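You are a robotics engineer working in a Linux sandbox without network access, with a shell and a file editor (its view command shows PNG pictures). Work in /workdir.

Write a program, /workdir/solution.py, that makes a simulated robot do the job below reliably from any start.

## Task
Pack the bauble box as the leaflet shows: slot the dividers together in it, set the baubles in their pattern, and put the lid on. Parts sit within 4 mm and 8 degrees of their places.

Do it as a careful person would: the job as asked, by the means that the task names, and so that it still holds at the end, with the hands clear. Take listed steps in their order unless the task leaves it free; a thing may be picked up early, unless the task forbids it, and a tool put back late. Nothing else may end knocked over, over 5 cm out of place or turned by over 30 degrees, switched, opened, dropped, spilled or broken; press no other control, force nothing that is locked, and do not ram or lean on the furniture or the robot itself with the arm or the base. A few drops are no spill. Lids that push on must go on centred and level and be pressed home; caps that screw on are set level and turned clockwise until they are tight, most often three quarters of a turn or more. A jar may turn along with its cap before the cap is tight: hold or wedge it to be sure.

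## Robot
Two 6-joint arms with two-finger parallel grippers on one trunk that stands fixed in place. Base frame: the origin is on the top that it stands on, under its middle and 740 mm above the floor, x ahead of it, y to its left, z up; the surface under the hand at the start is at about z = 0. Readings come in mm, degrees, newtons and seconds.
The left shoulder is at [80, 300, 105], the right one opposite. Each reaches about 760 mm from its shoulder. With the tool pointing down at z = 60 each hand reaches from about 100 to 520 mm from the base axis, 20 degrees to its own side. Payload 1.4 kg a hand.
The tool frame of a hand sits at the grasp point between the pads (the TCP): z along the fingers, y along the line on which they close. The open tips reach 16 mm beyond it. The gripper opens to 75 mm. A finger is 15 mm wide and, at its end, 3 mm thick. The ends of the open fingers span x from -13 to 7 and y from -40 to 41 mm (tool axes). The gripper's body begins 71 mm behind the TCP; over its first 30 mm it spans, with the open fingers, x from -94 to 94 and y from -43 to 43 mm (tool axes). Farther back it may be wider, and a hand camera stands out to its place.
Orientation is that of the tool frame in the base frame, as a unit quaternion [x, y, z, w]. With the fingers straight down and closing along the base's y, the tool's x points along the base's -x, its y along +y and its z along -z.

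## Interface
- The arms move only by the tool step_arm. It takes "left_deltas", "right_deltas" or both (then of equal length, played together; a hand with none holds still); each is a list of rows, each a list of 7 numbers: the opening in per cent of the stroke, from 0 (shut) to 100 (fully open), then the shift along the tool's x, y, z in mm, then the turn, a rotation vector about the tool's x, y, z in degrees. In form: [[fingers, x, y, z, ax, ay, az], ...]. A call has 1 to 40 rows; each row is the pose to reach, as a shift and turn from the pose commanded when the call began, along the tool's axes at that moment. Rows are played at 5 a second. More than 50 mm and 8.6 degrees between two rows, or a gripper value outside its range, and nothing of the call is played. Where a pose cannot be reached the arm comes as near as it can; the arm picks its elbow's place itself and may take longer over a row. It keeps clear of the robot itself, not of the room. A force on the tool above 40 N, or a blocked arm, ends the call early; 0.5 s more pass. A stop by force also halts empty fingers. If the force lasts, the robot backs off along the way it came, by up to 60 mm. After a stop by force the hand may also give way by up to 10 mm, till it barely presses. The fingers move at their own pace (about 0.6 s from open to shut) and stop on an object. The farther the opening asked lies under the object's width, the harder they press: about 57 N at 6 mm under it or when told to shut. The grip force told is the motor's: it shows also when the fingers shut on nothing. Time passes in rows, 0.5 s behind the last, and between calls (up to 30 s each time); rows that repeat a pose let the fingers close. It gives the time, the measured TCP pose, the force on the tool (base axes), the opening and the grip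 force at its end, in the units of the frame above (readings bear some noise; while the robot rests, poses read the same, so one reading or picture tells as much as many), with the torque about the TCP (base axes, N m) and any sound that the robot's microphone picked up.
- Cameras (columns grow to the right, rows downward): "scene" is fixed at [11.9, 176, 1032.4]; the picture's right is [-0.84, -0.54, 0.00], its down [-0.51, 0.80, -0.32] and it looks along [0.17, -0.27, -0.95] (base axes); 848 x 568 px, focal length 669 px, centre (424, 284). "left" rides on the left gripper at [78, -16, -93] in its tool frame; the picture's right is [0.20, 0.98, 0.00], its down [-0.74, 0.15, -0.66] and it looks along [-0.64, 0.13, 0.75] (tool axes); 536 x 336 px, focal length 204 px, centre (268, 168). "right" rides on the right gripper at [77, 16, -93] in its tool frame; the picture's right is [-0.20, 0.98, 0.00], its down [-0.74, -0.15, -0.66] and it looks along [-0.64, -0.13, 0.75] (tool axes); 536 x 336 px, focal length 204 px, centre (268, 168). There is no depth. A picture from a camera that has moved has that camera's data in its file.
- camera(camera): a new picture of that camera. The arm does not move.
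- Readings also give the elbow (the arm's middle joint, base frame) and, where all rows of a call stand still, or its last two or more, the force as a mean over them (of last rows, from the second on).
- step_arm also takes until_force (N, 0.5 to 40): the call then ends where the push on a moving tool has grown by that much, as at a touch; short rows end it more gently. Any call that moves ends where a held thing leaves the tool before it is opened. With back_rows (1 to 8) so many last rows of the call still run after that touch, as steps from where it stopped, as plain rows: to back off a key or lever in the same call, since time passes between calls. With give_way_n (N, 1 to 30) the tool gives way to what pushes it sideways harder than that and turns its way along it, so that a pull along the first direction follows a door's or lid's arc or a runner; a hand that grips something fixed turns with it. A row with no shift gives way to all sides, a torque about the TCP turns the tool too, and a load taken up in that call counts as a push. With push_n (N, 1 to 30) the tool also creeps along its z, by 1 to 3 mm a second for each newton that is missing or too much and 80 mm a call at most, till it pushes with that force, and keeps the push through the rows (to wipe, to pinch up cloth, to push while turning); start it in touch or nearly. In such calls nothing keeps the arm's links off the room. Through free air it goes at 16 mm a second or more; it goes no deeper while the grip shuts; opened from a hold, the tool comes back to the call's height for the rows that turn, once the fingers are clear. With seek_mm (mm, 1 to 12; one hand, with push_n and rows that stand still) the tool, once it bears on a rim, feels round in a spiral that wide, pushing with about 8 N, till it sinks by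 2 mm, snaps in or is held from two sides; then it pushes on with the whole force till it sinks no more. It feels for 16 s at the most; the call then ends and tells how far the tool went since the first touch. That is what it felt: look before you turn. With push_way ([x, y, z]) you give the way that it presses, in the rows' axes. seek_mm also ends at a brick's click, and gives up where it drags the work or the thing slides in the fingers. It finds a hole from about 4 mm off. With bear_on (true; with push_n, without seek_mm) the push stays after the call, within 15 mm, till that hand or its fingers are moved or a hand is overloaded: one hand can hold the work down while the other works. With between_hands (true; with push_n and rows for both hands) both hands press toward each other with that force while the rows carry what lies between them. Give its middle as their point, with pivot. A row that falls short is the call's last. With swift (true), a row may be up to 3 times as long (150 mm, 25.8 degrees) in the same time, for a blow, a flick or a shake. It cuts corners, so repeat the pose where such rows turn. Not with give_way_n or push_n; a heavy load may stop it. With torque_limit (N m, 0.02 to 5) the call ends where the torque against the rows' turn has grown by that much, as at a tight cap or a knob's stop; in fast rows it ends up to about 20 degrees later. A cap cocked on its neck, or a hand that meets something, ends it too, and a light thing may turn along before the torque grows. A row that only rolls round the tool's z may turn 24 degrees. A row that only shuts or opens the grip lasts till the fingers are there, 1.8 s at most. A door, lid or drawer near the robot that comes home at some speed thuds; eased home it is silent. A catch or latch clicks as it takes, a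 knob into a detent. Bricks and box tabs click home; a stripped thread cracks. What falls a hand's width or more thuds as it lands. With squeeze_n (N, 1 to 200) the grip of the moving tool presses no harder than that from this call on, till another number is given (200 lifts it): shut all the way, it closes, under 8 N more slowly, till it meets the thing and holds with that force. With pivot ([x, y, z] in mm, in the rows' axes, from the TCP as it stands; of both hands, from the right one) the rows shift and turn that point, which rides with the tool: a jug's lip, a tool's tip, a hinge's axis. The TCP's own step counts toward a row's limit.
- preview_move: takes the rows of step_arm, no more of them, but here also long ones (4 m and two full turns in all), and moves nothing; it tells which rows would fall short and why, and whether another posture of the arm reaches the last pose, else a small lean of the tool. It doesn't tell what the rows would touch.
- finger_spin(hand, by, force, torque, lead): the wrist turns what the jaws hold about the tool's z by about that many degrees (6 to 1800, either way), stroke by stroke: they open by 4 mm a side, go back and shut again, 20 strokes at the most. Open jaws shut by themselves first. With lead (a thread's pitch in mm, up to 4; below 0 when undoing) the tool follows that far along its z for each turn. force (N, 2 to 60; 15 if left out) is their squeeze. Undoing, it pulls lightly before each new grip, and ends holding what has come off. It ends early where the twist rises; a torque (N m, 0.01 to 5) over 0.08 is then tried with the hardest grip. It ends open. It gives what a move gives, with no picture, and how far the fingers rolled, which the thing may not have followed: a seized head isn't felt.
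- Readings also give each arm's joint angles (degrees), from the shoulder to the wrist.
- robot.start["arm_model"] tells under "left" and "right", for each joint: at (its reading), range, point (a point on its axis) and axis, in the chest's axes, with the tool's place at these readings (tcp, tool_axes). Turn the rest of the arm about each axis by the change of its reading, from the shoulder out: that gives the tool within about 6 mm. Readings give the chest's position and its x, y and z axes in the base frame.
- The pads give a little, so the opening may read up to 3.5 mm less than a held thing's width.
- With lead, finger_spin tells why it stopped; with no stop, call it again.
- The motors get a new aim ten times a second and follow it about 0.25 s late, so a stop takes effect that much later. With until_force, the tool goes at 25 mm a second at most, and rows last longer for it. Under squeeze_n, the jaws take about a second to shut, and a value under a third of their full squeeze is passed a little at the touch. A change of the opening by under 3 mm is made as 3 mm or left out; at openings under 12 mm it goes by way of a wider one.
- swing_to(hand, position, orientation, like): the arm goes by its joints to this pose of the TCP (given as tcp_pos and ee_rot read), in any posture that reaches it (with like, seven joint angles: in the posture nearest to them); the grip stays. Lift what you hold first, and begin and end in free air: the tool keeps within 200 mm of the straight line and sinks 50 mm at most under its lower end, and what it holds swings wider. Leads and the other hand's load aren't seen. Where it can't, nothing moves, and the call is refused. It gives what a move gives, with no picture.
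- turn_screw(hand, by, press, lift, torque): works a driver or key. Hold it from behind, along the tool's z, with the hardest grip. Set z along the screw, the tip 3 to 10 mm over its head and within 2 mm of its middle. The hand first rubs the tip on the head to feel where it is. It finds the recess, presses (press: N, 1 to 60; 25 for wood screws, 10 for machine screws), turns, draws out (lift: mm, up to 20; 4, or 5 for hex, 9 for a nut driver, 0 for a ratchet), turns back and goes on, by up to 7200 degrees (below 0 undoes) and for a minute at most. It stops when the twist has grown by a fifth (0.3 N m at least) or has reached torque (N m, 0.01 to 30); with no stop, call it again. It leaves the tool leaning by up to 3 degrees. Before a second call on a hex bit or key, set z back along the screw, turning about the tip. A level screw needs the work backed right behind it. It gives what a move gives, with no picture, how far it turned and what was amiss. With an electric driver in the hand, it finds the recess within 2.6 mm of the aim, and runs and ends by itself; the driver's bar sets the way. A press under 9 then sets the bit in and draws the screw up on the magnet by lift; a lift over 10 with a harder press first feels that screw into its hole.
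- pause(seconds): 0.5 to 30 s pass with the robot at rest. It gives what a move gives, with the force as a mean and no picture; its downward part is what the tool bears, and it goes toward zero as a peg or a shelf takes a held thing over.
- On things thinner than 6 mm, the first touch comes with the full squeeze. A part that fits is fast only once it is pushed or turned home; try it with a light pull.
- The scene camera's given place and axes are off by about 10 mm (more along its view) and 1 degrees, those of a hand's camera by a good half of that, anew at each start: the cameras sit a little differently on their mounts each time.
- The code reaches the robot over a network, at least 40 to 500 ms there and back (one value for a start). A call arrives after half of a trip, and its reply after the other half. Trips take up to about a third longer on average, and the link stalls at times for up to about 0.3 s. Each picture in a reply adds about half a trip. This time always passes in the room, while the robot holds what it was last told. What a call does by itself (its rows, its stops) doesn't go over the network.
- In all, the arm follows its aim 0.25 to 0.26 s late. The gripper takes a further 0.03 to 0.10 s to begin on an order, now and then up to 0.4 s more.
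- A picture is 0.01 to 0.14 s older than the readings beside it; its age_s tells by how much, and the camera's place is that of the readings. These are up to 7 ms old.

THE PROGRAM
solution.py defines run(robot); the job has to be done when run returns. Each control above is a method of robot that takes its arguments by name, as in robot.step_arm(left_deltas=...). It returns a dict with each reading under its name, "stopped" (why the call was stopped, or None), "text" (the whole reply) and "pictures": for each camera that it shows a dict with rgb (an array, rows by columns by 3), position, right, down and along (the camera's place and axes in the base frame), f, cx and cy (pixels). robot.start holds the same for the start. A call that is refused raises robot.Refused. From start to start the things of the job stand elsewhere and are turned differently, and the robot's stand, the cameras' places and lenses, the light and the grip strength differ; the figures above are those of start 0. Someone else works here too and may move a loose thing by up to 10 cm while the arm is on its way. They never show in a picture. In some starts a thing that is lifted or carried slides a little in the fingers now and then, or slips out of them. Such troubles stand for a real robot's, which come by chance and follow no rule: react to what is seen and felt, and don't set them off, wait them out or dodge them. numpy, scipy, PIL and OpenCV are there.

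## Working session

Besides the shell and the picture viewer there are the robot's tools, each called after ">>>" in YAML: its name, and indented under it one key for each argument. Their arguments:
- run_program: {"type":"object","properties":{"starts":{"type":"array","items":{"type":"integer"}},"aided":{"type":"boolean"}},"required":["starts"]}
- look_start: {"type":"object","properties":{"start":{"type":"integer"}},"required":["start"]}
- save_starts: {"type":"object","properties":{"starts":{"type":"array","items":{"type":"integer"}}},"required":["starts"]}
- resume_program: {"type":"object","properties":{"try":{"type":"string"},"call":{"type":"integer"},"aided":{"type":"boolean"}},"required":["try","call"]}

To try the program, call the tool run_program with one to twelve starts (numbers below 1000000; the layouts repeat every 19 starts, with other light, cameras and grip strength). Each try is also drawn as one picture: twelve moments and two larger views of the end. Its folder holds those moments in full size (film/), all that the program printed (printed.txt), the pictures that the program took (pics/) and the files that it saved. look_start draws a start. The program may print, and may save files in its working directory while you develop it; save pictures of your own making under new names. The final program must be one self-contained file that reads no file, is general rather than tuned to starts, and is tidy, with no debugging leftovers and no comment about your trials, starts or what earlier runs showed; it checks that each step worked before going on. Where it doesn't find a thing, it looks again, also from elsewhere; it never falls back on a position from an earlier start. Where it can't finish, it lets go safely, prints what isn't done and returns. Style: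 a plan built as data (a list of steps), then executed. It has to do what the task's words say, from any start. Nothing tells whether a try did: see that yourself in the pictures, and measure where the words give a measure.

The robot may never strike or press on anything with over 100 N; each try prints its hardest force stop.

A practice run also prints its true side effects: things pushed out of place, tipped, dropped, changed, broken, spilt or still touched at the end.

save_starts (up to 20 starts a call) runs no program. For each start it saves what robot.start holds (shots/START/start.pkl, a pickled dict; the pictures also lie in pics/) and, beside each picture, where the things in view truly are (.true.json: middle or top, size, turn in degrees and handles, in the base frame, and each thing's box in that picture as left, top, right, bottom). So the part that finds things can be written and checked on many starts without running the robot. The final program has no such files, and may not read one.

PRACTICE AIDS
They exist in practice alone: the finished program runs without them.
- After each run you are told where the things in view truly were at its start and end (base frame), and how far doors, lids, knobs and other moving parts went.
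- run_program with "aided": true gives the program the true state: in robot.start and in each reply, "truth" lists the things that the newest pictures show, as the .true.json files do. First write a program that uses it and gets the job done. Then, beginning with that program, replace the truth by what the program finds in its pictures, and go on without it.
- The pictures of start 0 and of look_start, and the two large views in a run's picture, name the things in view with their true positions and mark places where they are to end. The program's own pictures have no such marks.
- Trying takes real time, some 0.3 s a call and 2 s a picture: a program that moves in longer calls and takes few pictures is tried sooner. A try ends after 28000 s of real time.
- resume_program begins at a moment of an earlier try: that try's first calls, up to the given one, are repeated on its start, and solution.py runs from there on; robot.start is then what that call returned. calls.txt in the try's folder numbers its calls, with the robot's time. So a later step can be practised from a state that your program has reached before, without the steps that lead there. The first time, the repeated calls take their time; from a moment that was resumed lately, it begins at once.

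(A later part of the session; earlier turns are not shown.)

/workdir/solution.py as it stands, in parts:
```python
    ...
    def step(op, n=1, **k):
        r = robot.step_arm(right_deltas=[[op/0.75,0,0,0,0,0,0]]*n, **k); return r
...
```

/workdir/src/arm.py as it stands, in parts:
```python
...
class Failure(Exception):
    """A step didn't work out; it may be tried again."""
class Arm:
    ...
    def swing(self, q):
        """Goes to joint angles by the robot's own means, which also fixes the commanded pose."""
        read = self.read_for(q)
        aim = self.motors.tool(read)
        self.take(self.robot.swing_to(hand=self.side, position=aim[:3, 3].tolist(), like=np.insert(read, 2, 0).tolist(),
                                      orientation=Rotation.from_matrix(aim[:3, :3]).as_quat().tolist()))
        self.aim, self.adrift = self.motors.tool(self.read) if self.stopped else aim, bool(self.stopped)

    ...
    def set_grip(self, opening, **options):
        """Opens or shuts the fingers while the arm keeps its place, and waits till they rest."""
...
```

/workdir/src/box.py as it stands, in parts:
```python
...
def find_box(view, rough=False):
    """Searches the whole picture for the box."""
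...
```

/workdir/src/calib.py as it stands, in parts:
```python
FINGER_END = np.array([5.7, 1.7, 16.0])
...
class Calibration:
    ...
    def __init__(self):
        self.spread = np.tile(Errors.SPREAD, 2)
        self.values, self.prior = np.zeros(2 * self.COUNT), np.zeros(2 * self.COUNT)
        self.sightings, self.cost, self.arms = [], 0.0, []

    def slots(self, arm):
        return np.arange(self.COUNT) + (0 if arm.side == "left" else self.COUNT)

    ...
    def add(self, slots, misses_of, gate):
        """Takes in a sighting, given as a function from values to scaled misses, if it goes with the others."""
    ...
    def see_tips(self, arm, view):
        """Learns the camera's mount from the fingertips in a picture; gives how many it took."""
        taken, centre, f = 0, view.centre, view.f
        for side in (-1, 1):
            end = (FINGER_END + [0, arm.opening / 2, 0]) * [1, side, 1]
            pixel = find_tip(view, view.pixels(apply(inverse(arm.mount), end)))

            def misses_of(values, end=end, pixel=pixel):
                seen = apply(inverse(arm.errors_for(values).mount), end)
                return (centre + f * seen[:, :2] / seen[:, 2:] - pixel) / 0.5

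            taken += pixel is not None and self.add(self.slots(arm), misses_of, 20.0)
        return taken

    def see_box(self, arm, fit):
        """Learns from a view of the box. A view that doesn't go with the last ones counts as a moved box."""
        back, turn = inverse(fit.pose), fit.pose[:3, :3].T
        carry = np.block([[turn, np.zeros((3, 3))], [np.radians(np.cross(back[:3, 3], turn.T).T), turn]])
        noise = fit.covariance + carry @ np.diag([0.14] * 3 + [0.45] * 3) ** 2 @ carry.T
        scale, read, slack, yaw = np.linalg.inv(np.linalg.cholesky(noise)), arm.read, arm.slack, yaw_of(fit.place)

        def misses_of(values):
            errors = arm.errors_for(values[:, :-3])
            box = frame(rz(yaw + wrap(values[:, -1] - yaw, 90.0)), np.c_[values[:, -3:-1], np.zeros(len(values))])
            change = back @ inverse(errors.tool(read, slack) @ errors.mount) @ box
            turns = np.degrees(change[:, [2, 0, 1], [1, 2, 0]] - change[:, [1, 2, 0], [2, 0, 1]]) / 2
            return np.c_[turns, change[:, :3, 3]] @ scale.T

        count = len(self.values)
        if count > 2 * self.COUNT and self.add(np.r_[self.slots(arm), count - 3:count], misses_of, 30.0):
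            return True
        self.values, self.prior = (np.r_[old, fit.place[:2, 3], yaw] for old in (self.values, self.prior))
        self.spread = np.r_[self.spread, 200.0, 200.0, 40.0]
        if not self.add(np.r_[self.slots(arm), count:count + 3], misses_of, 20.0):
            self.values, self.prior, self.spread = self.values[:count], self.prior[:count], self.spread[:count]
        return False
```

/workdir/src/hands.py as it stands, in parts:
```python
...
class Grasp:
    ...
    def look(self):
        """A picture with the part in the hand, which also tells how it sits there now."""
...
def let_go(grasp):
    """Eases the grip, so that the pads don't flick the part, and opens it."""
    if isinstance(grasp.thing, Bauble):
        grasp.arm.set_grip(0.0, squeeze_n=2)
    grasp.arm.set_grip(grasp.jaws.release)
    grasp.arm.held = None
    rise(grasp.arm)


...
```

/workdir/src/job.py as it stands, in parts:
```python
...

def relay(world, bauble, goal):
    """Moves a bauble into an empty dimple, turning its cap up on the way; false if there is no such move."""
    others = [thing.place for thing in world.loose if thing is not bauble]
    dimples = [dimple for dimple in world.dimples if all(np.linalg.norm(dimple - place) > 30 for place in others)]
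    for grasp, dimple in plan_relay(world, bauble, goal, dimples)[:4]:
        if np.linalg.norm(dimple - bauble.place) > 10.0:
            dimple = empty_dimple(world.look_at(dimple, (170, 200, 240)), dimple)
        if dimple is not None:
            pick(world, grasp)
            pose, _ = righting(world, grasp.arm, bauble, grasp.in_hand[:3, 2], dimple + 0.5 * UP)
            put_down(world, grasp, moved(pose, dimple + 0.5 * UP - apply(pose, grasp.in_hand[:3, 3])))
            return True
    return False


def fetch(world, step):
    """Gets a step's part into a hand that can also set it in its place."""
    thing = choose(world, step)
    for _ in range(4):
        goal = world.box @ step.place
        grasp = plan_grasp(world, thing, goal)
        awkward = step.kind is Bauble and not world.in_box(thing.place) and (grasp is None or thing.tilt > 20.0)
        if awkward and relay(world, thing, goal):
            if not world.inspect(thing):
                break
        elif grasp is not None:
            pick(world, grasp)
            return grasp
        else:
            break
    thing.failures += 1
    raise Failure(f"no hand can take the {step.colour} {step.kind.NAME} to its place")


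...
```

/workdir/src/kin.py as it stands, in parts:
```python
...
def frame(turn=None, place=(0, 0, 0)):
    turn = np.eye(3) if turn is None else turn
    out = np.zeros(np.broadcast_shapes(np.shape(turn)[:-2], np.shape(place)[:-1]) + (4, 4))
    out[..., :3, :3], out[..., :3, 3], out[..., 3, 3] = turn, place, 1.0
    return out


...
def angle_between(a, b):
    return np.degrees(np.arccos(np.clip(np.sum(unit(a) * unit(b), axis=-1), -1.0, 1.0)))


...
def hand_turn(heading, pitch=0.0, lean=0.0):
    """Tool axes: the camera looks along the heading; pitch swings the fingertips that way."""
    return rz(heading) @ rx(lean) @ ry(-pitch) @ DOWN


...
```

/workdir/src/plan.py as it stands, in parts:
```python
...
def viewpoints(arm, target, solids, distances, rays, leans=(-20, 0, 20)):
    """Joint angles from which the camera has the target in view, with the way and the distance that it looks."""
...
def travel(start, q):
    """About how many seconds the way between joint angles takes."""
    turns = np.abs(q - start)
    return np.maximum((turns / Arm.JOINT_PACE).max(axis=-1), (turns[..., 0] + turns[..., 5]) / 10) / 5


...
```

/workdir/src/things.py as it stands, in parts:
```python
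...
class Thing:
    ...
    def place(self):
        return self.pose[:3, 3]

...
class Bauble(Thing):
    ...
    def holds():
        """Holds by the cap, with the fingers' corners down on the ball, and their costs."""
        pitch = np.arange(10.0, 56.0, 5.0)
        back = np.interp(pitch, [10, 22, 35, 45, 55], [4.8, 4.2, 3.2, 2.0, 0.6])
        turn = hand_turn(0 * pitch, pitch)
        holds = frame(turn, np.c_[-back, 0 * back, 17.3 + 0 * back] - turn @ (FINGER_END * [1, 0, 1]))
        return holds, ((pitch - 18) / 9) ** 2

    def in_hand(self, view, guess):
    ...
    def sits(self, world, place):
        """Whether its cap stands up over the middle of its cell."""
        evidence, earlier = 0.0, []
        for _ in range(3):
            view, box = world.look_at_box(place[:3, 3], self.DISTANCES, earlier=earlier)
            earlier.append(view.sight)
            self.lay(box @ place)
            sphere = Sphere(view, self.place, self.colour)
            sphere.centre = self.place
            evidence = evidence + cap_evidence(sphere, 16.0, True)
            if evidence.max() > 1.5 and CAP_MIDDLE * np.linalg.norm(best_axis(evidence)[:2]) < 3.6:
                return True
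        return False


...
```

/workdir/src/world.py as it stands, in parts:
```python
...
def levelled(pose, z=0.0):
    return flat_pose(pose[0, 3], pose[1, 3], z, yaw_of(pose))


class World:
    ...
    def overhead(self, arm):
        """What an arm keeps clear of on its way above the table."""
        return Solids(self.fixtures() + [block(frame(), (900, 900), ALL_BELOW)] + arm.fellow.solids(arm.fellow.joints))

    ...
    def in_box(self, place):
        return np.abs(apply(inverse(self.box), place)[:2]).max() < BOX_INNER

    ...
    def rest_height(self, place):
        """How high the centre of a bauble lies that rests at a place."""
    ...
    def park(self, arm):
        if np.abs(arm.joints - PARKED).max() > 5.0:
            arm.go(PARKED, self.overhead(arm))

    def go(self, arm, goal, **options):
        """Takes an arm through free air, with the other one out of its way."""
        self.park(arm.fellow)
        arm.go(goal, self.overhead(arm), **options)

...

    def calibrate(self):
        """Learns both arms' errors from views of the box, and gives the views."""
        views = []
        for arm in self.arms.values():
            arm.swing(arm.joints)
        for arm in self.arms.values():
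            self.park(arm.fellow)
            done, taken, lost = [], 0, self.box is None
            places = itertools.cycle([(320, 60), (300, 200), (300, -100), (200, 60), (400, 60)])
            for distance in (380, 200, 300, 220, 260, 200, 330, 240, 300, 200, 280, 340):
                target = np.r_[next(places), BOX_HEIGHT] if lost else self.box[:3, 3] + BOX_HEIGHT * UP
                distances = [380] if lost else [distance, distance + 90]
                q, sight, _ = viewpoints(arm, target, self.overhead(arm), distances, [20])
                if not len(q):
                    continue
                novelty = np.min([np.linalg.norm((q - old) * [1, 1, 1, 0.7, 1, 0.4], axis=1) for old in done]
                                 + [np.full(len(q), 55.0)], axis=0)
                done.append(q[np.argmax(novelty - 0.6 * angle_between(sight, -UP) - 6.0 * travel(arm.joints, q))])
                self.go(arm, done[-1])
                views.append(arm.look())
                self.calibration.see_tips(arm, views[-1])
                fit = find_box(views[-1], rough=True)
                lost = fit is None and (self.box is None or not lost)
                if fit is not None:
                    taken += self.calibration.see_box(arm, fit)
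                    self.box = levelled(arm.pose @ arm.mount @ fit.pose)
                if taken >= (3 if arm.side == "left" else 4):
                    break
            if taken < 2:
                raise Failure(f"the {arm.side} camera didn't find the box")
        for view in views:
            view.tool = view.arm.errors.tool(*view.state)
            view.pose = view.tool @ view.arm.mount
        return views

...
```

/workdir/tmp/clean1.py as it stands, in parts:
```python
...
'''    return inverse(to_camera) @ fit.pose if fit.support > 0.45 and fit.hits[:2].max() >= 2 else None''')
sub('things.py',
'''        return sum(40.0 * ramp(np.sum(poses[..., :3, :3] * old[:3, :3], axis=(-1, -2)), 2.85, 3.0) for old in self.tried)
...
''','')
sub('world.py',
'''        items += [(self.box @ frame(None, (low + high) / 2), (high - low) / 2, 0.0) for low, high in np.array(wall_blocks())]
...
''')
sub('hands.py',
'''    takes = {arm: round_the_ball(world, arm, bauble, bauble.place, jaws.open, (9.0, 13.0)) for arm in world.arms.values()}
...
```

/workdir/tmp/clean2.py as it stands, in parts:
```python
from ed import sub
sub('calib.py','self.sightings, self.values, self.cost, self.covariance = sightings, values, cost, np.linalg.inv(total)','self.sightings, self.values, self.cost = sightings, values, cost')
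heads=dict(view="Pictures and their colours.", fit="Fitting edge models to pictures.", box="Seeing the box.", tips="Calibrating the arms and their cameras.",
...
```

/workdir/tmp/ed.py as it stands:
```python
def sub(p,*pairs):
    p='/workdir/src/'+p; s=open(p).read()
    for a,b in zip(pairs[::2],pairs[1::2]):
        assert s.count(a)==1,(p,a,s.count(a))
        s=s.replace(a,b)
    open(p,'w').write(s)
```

```bash
cd /workdir/tmp; cat > e1.py <<'E'
from ed import sub
sub('calib.py',
'''        self.sightings, self.cost, self.arms = [], 0.0, []
''','''        self.sightings, self.cost, self.arms, self.viewers, self.last_view = [], 0.0, [], [], None
''',
'''        """Learns the camera's mount from the fingertips in a picture; gives how many it took."""
        taken, centre, f = 0, view.centre, view.f
''','''        """Learns the camera's mount from the fingertips in a picture."""
        centre, f = view.centre, view.f
''',
'''            taken += pixel is not None and self.add(self.slots(arm), misses_of, 20.0)
        return taken
''','''            if pixel is not None:
                self.add(self.slots(arm), misses_of, 20.0)
''',
'''        """Learns from a view of the box. A view that doesn't go with the last ones counts as a moved box."""
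''','''        """Learns from a view of the box.

        If it doesn't go with the last ones, the box has been moved, and may have begun to in the view before.
        """
''',
'''        count = len(self.values)
        if count > 2 * self.COUNT and self.add(np.r_[self.slots(arm), count - 3:count], misses_of, 30.0):
            return True
        self.values, self.prior = (np.r_[old, fit.place[:2, 3], yaw] for old in (self.values, self.prior))
        self.spread = np.r_[self.spread, 200.0, 200.0, 40.0]
        if not self.add(np.r_[self.slots(arm), count:count + 3], misses_of, 20.0):
            self.values, self.prior, self.spread = self.values[:count], self.prior[:count], self.spread[:count]
        return False
''','''        count = len(self.values)
        if not (self.viewers and self.add(np.r_[self.slots(arm), count - 3:count], misses_of, 30.0)):
            self.values, self.prior = (np.r_[old, fit.place[:2, 3], yaw] for old in (self.values, self.prior))
            self.spread = np.r_[self.spread, 200.0, 200.0, 40.0]
            if self.viewers and self.viewers[-1]:
                self.viewers[-1].pop()
                self.sightings = [sighting for sighting in self.sightings if sighting[1] is not self.last_view]
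            self.viewers.append([])
            if not self.add(np.r_[self.slots(arm), count:count + 3], misses_of, 20.0):
                return
        self.viewers[-1].append(arm)
        self.last_view = misses_of

    def knows(self, arm, links=3, latest=2):
        """Whether an arm has enough views that go together, and enough of the box where it stands now."""
        counts = [viewers.count(arm) for viewers in self.viewers]
        return sum(count - 1 for count in counts if count) >= links and counts[-1] >= latest
''')
sub('world.py',
'''    def calibrate(self):
        """Learns both arms' errors from views of the box, and gives the views."""
        views = []
        for arm in self.arms.values():
            arm.swing(arm.joints)
        for arm in self.arms.values():
            self.park(arm.fellow)
            done, taken, lost = [], 0, self.box is None
            places = itertools.cycle([(320, 60), (300, 200), (300, -100), (200, 60), (400, 60)])
            for distance in (380, 200, 300, 220, 260, 200, 330, 240, 300, 200, 280, 340):
                target = np.r_[next(places), BOX_HEIGHT] if lost else self.box[:3, 3] + BOX_HEIGHT * UP
                distances = [380] if lost else [distance, distance + 90]
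                q, sight, _ = viewpoints(arm, target, self.overhead(arm), distances, [20])
                if not len(q):
                    continue
                novelty = np.min([np.linalg.norm((q - old) * [1, 1, 1, 0.7, 1, 0.4], axis=1) for old in done]
                                 + [np.full(len(q), 55.0)], axis=0)
                done.append(q[np.argmax(novelty - 0.6 * angle_between(sight, -UP) - 6.0 * travel(arm.joints, q))])
                self.go(arm, done[-1])
                views.append(arm.look())
                self.calibration.see_tips(arm, views[-1])
                fit = find_box(views[-1], rough=True)
                lost = fit is None and (self.box is None or not lost)
                if fit is not None:
                    taken += self.calibration.see_box(arm, fit)
                    self.box = levelled(arm.pose @ arm.mount @ fit.pose)
                if taken >= (3 if arm.side == "left" else 4):
                    break
            if taken < 2:
                raise Failure(f"the {arm.side} camera didn't find the box")
        for view in views:
''','''    def circle_box(self, arm):
        """Pictures the box from postures that differ, until the arm's errors are known; gives the views."""
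        views, done, lost = [], [], self.box is None
        places = itertools.cycle([(320, 60), (300, 200), (300, -100), (200, 60), (400, 60)])
        for distance in (380, 200, 300, 220, 260, 200, 330, 240, 300, 200, 280, 340):
            if self.calibration.knows(arm):
                break
            self.park(arm.fellow)
            target = np.r_[next(places), BOX_HEIGHT] if lost else self.box[:3, 3] + BOX_HEIGHT * UP
            q, sight, _ = viewpoints(arm, target, self.overhead(arm), [380] if lost else [distance, distance + 90], [20])
            if not len(q):
                continue
            novelty = np.min([np.linalg.norm((q - old) * [1, 1, 1, 0.7, 1, 0.4], axis=1) for old in done]
                             + [np.full(len(q), 55.0)], axis=0)
            done.append(q[np.argmax(novelty - 0.6 * angle_between(sight, -UP) - 6.0 * travel(arm.joints, q))])
            self.go(arm, done[-1])
            views.append(arm.look())
            self.calibration.see_tips(arm, views[-1])
            fit = find_box(views[-1], rough=True)
            lost = fit is None and (self.box is None or not lost)
            if fit is not None:
                self.calibration.see_box(arm, fit)
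                self.box = levelled(arm.pose @ arm.mount @ fit.pose)
        return views

    def calibrate(self):
        """Learns both arms' errors from views of the box, and gives the views."""
        for arm in self.arms.values():
            arm.swing(arm.joints)
        views = [view for arm in 2 * list(self.arms.values()) for view in self.circle_box(arm)]
        for arm in self.arms.values():
            if not self.calibration.knows(arm, 2, 0):
                raise Failure(f"the {arm.side} camera didn't find the box")
        for view in views:
''')
sub('hands.py','''    """Eases the grip, so that the pads don't flick the part, and opens it."""
    if isinstance(grasp.thing, Bauble):
        grasp.arm.set_grip(0.0, squeeze_n=2)
''','')
sub('things.py','''        back = np.interp(pitch, [10, 22, 35, 45, 55], [4.8, 4.2, 3.2, 2.0, 0.6])
        turn = hand_turn(0 * pitch, pitch)
        holds = frame(turn, np.c_[-back, 0 * back, 17.3 + 0 * back] - turn @ (FINGER_END * [1, 0, 1]))
        return holds, ((pitch - 18) / 9) ** 2
''','''        back, height = np.interp(pitch, [30, 45, 55], [4.7, 2.8, 1.0]), np.interp(pitch, [15, 25], [17.2, 16.7])
        turn = hand_turn(0 * pitch, pitch)
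        holds = frame(turn, np.c_[-back, 0 * back, height] - turn @ (FINGER_END * [1, 0, 1]))
        return holds, ((pitch - 15) / 8) ** 2
''','[:2]) < 3.6:','[:2]) < 3.4:')
sub('job.py','''        awkward = step.kind is Bauble and not world.in_box(thing.place) and (grasp is None or thing.tilt > 20.0)
        if awkward and relay(world, thing, goal):
''','''        if step.kind is Bauble and awkward(world, thing, grasp) and relay(world, thing, goal):
''',
'''def relay(world, bauble, goal):''','''def awkward(world, bauble, grasp):
    """Whether a bauble had better be moved into a dimple before it is taken by its cap."""
    strained = grasp is None or (grasp.cost > 15.0 and world.rest_height(bauble.place) != IN_DIMPLE)
    return not world.in_box(bauble.place) and (strained or bauble.tilt > 20.0)


def relay(world, bauble, goal):''')
E
python3 e1.py; cd ..; ./build.sh; awk 'length > 120 {print FILENAME": "FNR": "$0}' solution.py; cd tmp; python3 t44.py "range(19)" 2>&1 | tail -40
```

```text
2402 solution.py
solution.py: 1766:             q, sight, _ = viewpoints(arm, target, self.overhead(arm), [380] if lost else [distance, distance + 90], [20])
3 [392.  55.] ? ? rL3 rL3 gR8 
     <green divider in the second notches: no hand can take the green divider to its place> 
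     <green divider in the second notches: no hand can take the green divider to its place> 
     <green divider in the second notches: no hand can take the green divider to its place> 
     <green divider in the second notches: no hand can take the green divider to its place> 
     <green divider in the second notches: no hand can take the green divider to its place> 
     <green divider in the second notches: no hand can take the green divider to its place> 
     <green divider in the second notches: no hand can take the green divider to its place> 
     <green divider in the second notches: no hand can take the green divider to its place> FAILED t 170 pics 26 cpu 1
4 [340. 195.] rL3 rL5 gL11 gL14 sL0 gL0 gL0 gL1 gL5 ~rL71 ~rR4 rL0 rL1 rL2 rL3 pL1 t 496 pics 94 cpu 9
5 [352.  47.] rL3 rL4 gR6 gR10 ~sR156 ~sR28 sR1 gR2 gR1 gR1 gR2 rR2 rR1 rR1 rR4 pL2 t 516 pics 93 cpu 7
6 [308. 183.] rL3 rL6 gL8 gL10 sL0 gL0 gL0 gL0 ~gL64 ~gL5 gL0 rL0 rL0 rL1 rL1 pL1 t 479 pics 93 cpu 8
7 [317. 126.] rL2 rL3 gR8 gR11 sR5 gL1 gL0 gR3 gR1 rL4 ~rR4 rL0 rR1 ~rR39 ~rR7 rL0 pL1 t 556 pics 99 cpu 12
8 [350. 145.] rL3 rL3 gL12 gR14 sL2 gL1 gL0 gL0 gR4 rL1 rL4 rL2 rR2 pL1 t 478 pics 83 cpu 4
9 [277. 138.] rL3 rL4 gR7 gR11 sR5 gL1 gL0 gL1 ~gR45 ~gL5 gL0 rL1 rR1 rL4 rL6 pL1 t 522 pics 93 cpu 7
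10 [291. 159.] ? rL2 rL2 gR9 
     <green divider in the second notches: no hand can take the green divider to its place> 
     <green divider in the second notches: no hand can take the green divider to its place> 
     <green divider in the second notches: no hand can take the green divider to its place> 
     <green divider in the second notches: no hand can take the green divider to its place> 
     <green divider in the second notches: no hand can take the green divider to its place> 
     <green divider in the second notches: no hand can take the green divider to its place> 
     <green divider in the second notches: no hand can take the green divider to its place> 
     <green divider in the second notches: no hand can take the green divider to its place> FAILED t 168 pics 26 cpu 2
11 [261.  35.] rL3 rL3 gR5 gR6 ~sR4 sR0 gR1 gR0 gR1 gR0 ~rR64 ~rR5 rR1 rR0 rR0 ~rR57 ~rR6 rR1 pL1 t 597 pics 110 cpu 12
12 [272. 119.] rL2 rL3 gR7 gR7 ~sR104 ~sR10 sL0 gL1 gL0 gL1 ~gR90 ~gR8 gL0 rL1 rL2 rR1 rR0 pL1 t 590 pics 104 cpu 11
13 [341. 234.] rL3 rL5 gL10 gL13 sL0 gL0 gL0 gL0 gL4 rL1 rL1 rL2 rL3 pL2 t 441 pics 83 cpu 3
14 [326. 212.] rL3 rL5 gL10 gL14 sL1 gL0 gL0 gL5 gL1 rL1 rL1 rL2 rL2 pL2 t 441 pics 83 cpu 6
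15 [369. 133.] rL3 rL3 gL15 gR13 sL3 gL1 gL0 gL0 gR9 rL2 rL2 ~rR47 ~rL5 rL0 ~rR57 ~rR7 rL1 pL1 t 593 pics 103 cpu 16
16 [270. 130.] ? rL3 rL3 gR7 
     <green divider in the second notches: no hand can take the green divider to its place> 
     <green divider in the second notches: no hand can take the green divider to its place> 
     <green divider in the second notches: no hand can take the green divider to its place> 
     <green divider in the second notches: no hand can take the green divider to its place> 
     <green divider in the second notches: no hand can take the green divider to its place> 
     <green divider in the second notches: no hand can take the green divider to its place> 
     <green divider in the second notches: no hand can take the green divider to its place> 
     <green divider in the second notches: no hand can take the green divider to its place> FAILED t 161 pics 26 cpu 1
17 [271. 139.] rL2 rL4 gR7 gR8 sL2 ~gL120 ~gR7 gL0 gL1 gL0 ~gR1 gL0 ~rL81 ~rR11 rL0 rL1 rR1 ~rR77 ~rR8 rL0 pL1 t 687 pics 120 cpu 21
18 [321. 178.] rL3 rL3 gL8 gL11 sL1 ~gR7 gL1 gL0 gL3 gL1 rL1 rL1 rL2 ~rR69 ~rR4 rL1 pL1 t 539 pics 100 cpu 13
```

```bash
cd /workdir && awk 'length>120 {print FILENAME": "FNR": "$0}' src/*.py
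```

```text
src/dev.py: 30:                 pickle.dump(dict(tag=tag, cam=c, call=s.n, pic=r['pictures'][c], truth=s.truth, read=a and a.read, slack=a and a.slack, tool=a and a.pose,
src/dev.py: 35:                 pickle.dump((s.n, name, tag, kw, {k: v for k, v in r.items() if k not in ('pictures', 'truth')}), s.calls); s.calls.flush()
src/dev.py: 36:                 extra = [l for l in r['text'].split('\n') if l and not l.startswith(('left_', 'right_', 'chest', 't:', 'stops so far', 'head pan')) and 'joints allow' not in l]
src/dev.py: 41:     T = [t for t in SPY.truth or [] if thing.NAME in t['name'] and 'box' not in t['name'] and (thing.NAME == 'lid' or thing.colour in t['name'])]
src/dev.py: 69:     elif not B or np.linalg.norm(r[:2, 3] - B[0]['centre'][:2]) > 2 or abs(r[2, 3]) > 1.5: log('    box', r[:3, 3], f'yaw {yaw_of(r):.1f} tilt {angle_between(r[:3, 2], UP):.1f} lanes {W.lanes:.1f}', *[(t['centre'], t['yaw']) for t in B])
src/dev.py: 75:     if SPY.tags[-1:] and SPY.tags[-1] in ('slide_home', 'wiggle', 'come_down') and np.abs(arm.pose[:3, 3] - poses[-1][:3, 3]).max() > 3.5: log('      line', SPY.tags[-1], f'z {poses[-1][2, 3]:.0f} miss', arm.pose[:3, 3] - poses[-1][:3, 3], offset_from(poses[-1], arm.pose)[:3], 'F', SPY.last[arm.side + '_force'])
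src/dev.py: 83:     spy_on(G, 'fit_held_divider', lambda r, *a: LAST.update(seen=r), False); spy_on(Sphere, '__init__', lambda r, s, *a, **k: LAST.update(sphere=s), False)
src/dev.py: 86:     spy_on(World, 'survey', lambda r, W: [log('known', t.name, t.place, true_of(t, t.pose)) for t in W.loose] + [log('leaflet', W.leaflet_foot, 'left edge', W.left_edge)])
src/dev.py: 89:     spy_on(G, 'pick', lambda r, W, g: log('  pick', r, g.arm.side, g.thing.name, f'cost {g.cost:.0f} rel {angle_between(g.in_hand[:3, 2], -UP):.0f} open {g.arm.opening}', g.arm.joints))
src/dev.py: 91:     spy_on(G, 'bring_over', lambda r, W, g, p: log('  over', r is not None, g.arm.joints)); spy_on(G, 'put_down', lambda r, *a: log('  put_down', r))
src/dev.py: 92:     spy_on(G, 'roll_back', lambda r, *a: log('  roll_back', r)); spy_on(G, 'relay', lambda r, *a: log('  relay', r)); spy_on(G, 'come_down', lambda r, arm, pose, *a: log('     down', arm.pose[:3, 3] - pose[:3, 3]))
src/dev.py: 94:     spy_on(G, 'slide_home', lambda r, *a: log('  slide_home', r)); spy_on(G, 'wiggle'); spy_on(Arm, 'line', _line, False)
src/dev.py: 97:         spy_on(K, 'refit', lambda r, t, W, v: log('    refit', r, t.place, true_of(t, t.pose), f'raw {angle_between(best_axis(t.evidence), UP):.0f} ev {t.evidence.max():.2f} ' + ' '.join(f'{getattr(LAST["sphere"], k):.2f}' for k in ('sight', 'support', 'filled')) if t.NAME == 'bauble' else ''), False)
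src/dev.py: 98:         spy_on(K, 'sits', lambda r, t, W, p: log('  sits', r, LAST.get('axis') if t.NAME == 'bauble' else t.place, in_box(t, p)))
src/dev.py: 104:     spy_on(G, 'do', lambda r, W, s: log('STEP', s.name, r)); spy_on(World, 'box_stays', lambda r, W, v: log('    stays', r)); spy_on(G, 'recover', lambda r, *a, **k: log('  recover', r))
src/dev.py: 109:                 W.go(arm, np.array([10.0, 0, 95, 70, 90, 0])); arm.look(); T.update({(t['name'], tuple(t['centre'])): t for t in SPY.truth})
src/dev.py: 111:             B = [t for t in T.values() if t['name'] == 'bauble box'][0]; W.box = flat_pose(*B['centre'][:2], 0, B['yaw']); W.lanes = 1.0
src/dev.py: 114:                 if any(step.kind.NAME in t['name'] and 'box' not in t['name'] and np.linalg.norm(c - t['centre']) < 6 for t in T.values()):
src/dev.py: 116:             for t in json.load(open(f"/workdir/shots/{int(os.getcwd().split('start')[-1].split('_')[0]) % 19}/pics/000_scene.true.json"))['things']:
src/dev.py: 117:                 if 'divider' in t['name']: W.loose.append(Divider(t['name'].split()[0], flat_pose(*t['centre'][:2], 6, t['yaw'])))
src/exp.py: 14:             s.r = s.robot.swing_to(hand=s.side, position=T[:3,3].tolist(), orientation=Rotation.from_matrix(T[:3,:3]).as_quat().tolist(), like=np.insert(q,2,0).tolist())
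src/exp.py: 21:         extra=[l for l in s.r['text'].split('\n') if not any(l.startswith(p) for p in ('left_','right_','chest','t:','left joints','right joints'))]
src/exp.py: 22:         print(tag, 't', s.r['t'], 'pos', P[:3,3], 'err', d, 'rot', rotvec(P[:3,:3]@s.cmd[:3,:3].T), 'F', s.r[s.side+'_force'], 'o', s.r[s.side+'_opening'], s.r[s.side+'_grasp_force'], s.r['stopped'] or '', *extra)
src/exp.py: 37:         s.log.append(dict(tag=tag, cam=cam, pic=r['pictures'][cam], truth=r.get('truth'), reading={k:v for k,v in s.r.items() if k not in ('pictures','truth','text')}, cmd=s.cmd.copy()))
src/probe.py: 11:             turn = rz(b) @ hand_turn(rng.uniform(-115, 115), rng.uniform(-55, 40), rng.uniform(-25, 25) * (rng.random() < 0.6))
src/world.py: 126:             q, sight, _ = viewpoints(arm, target, self.overhead(arm), [380] if lost else [distance, distance + 90], [20])
```

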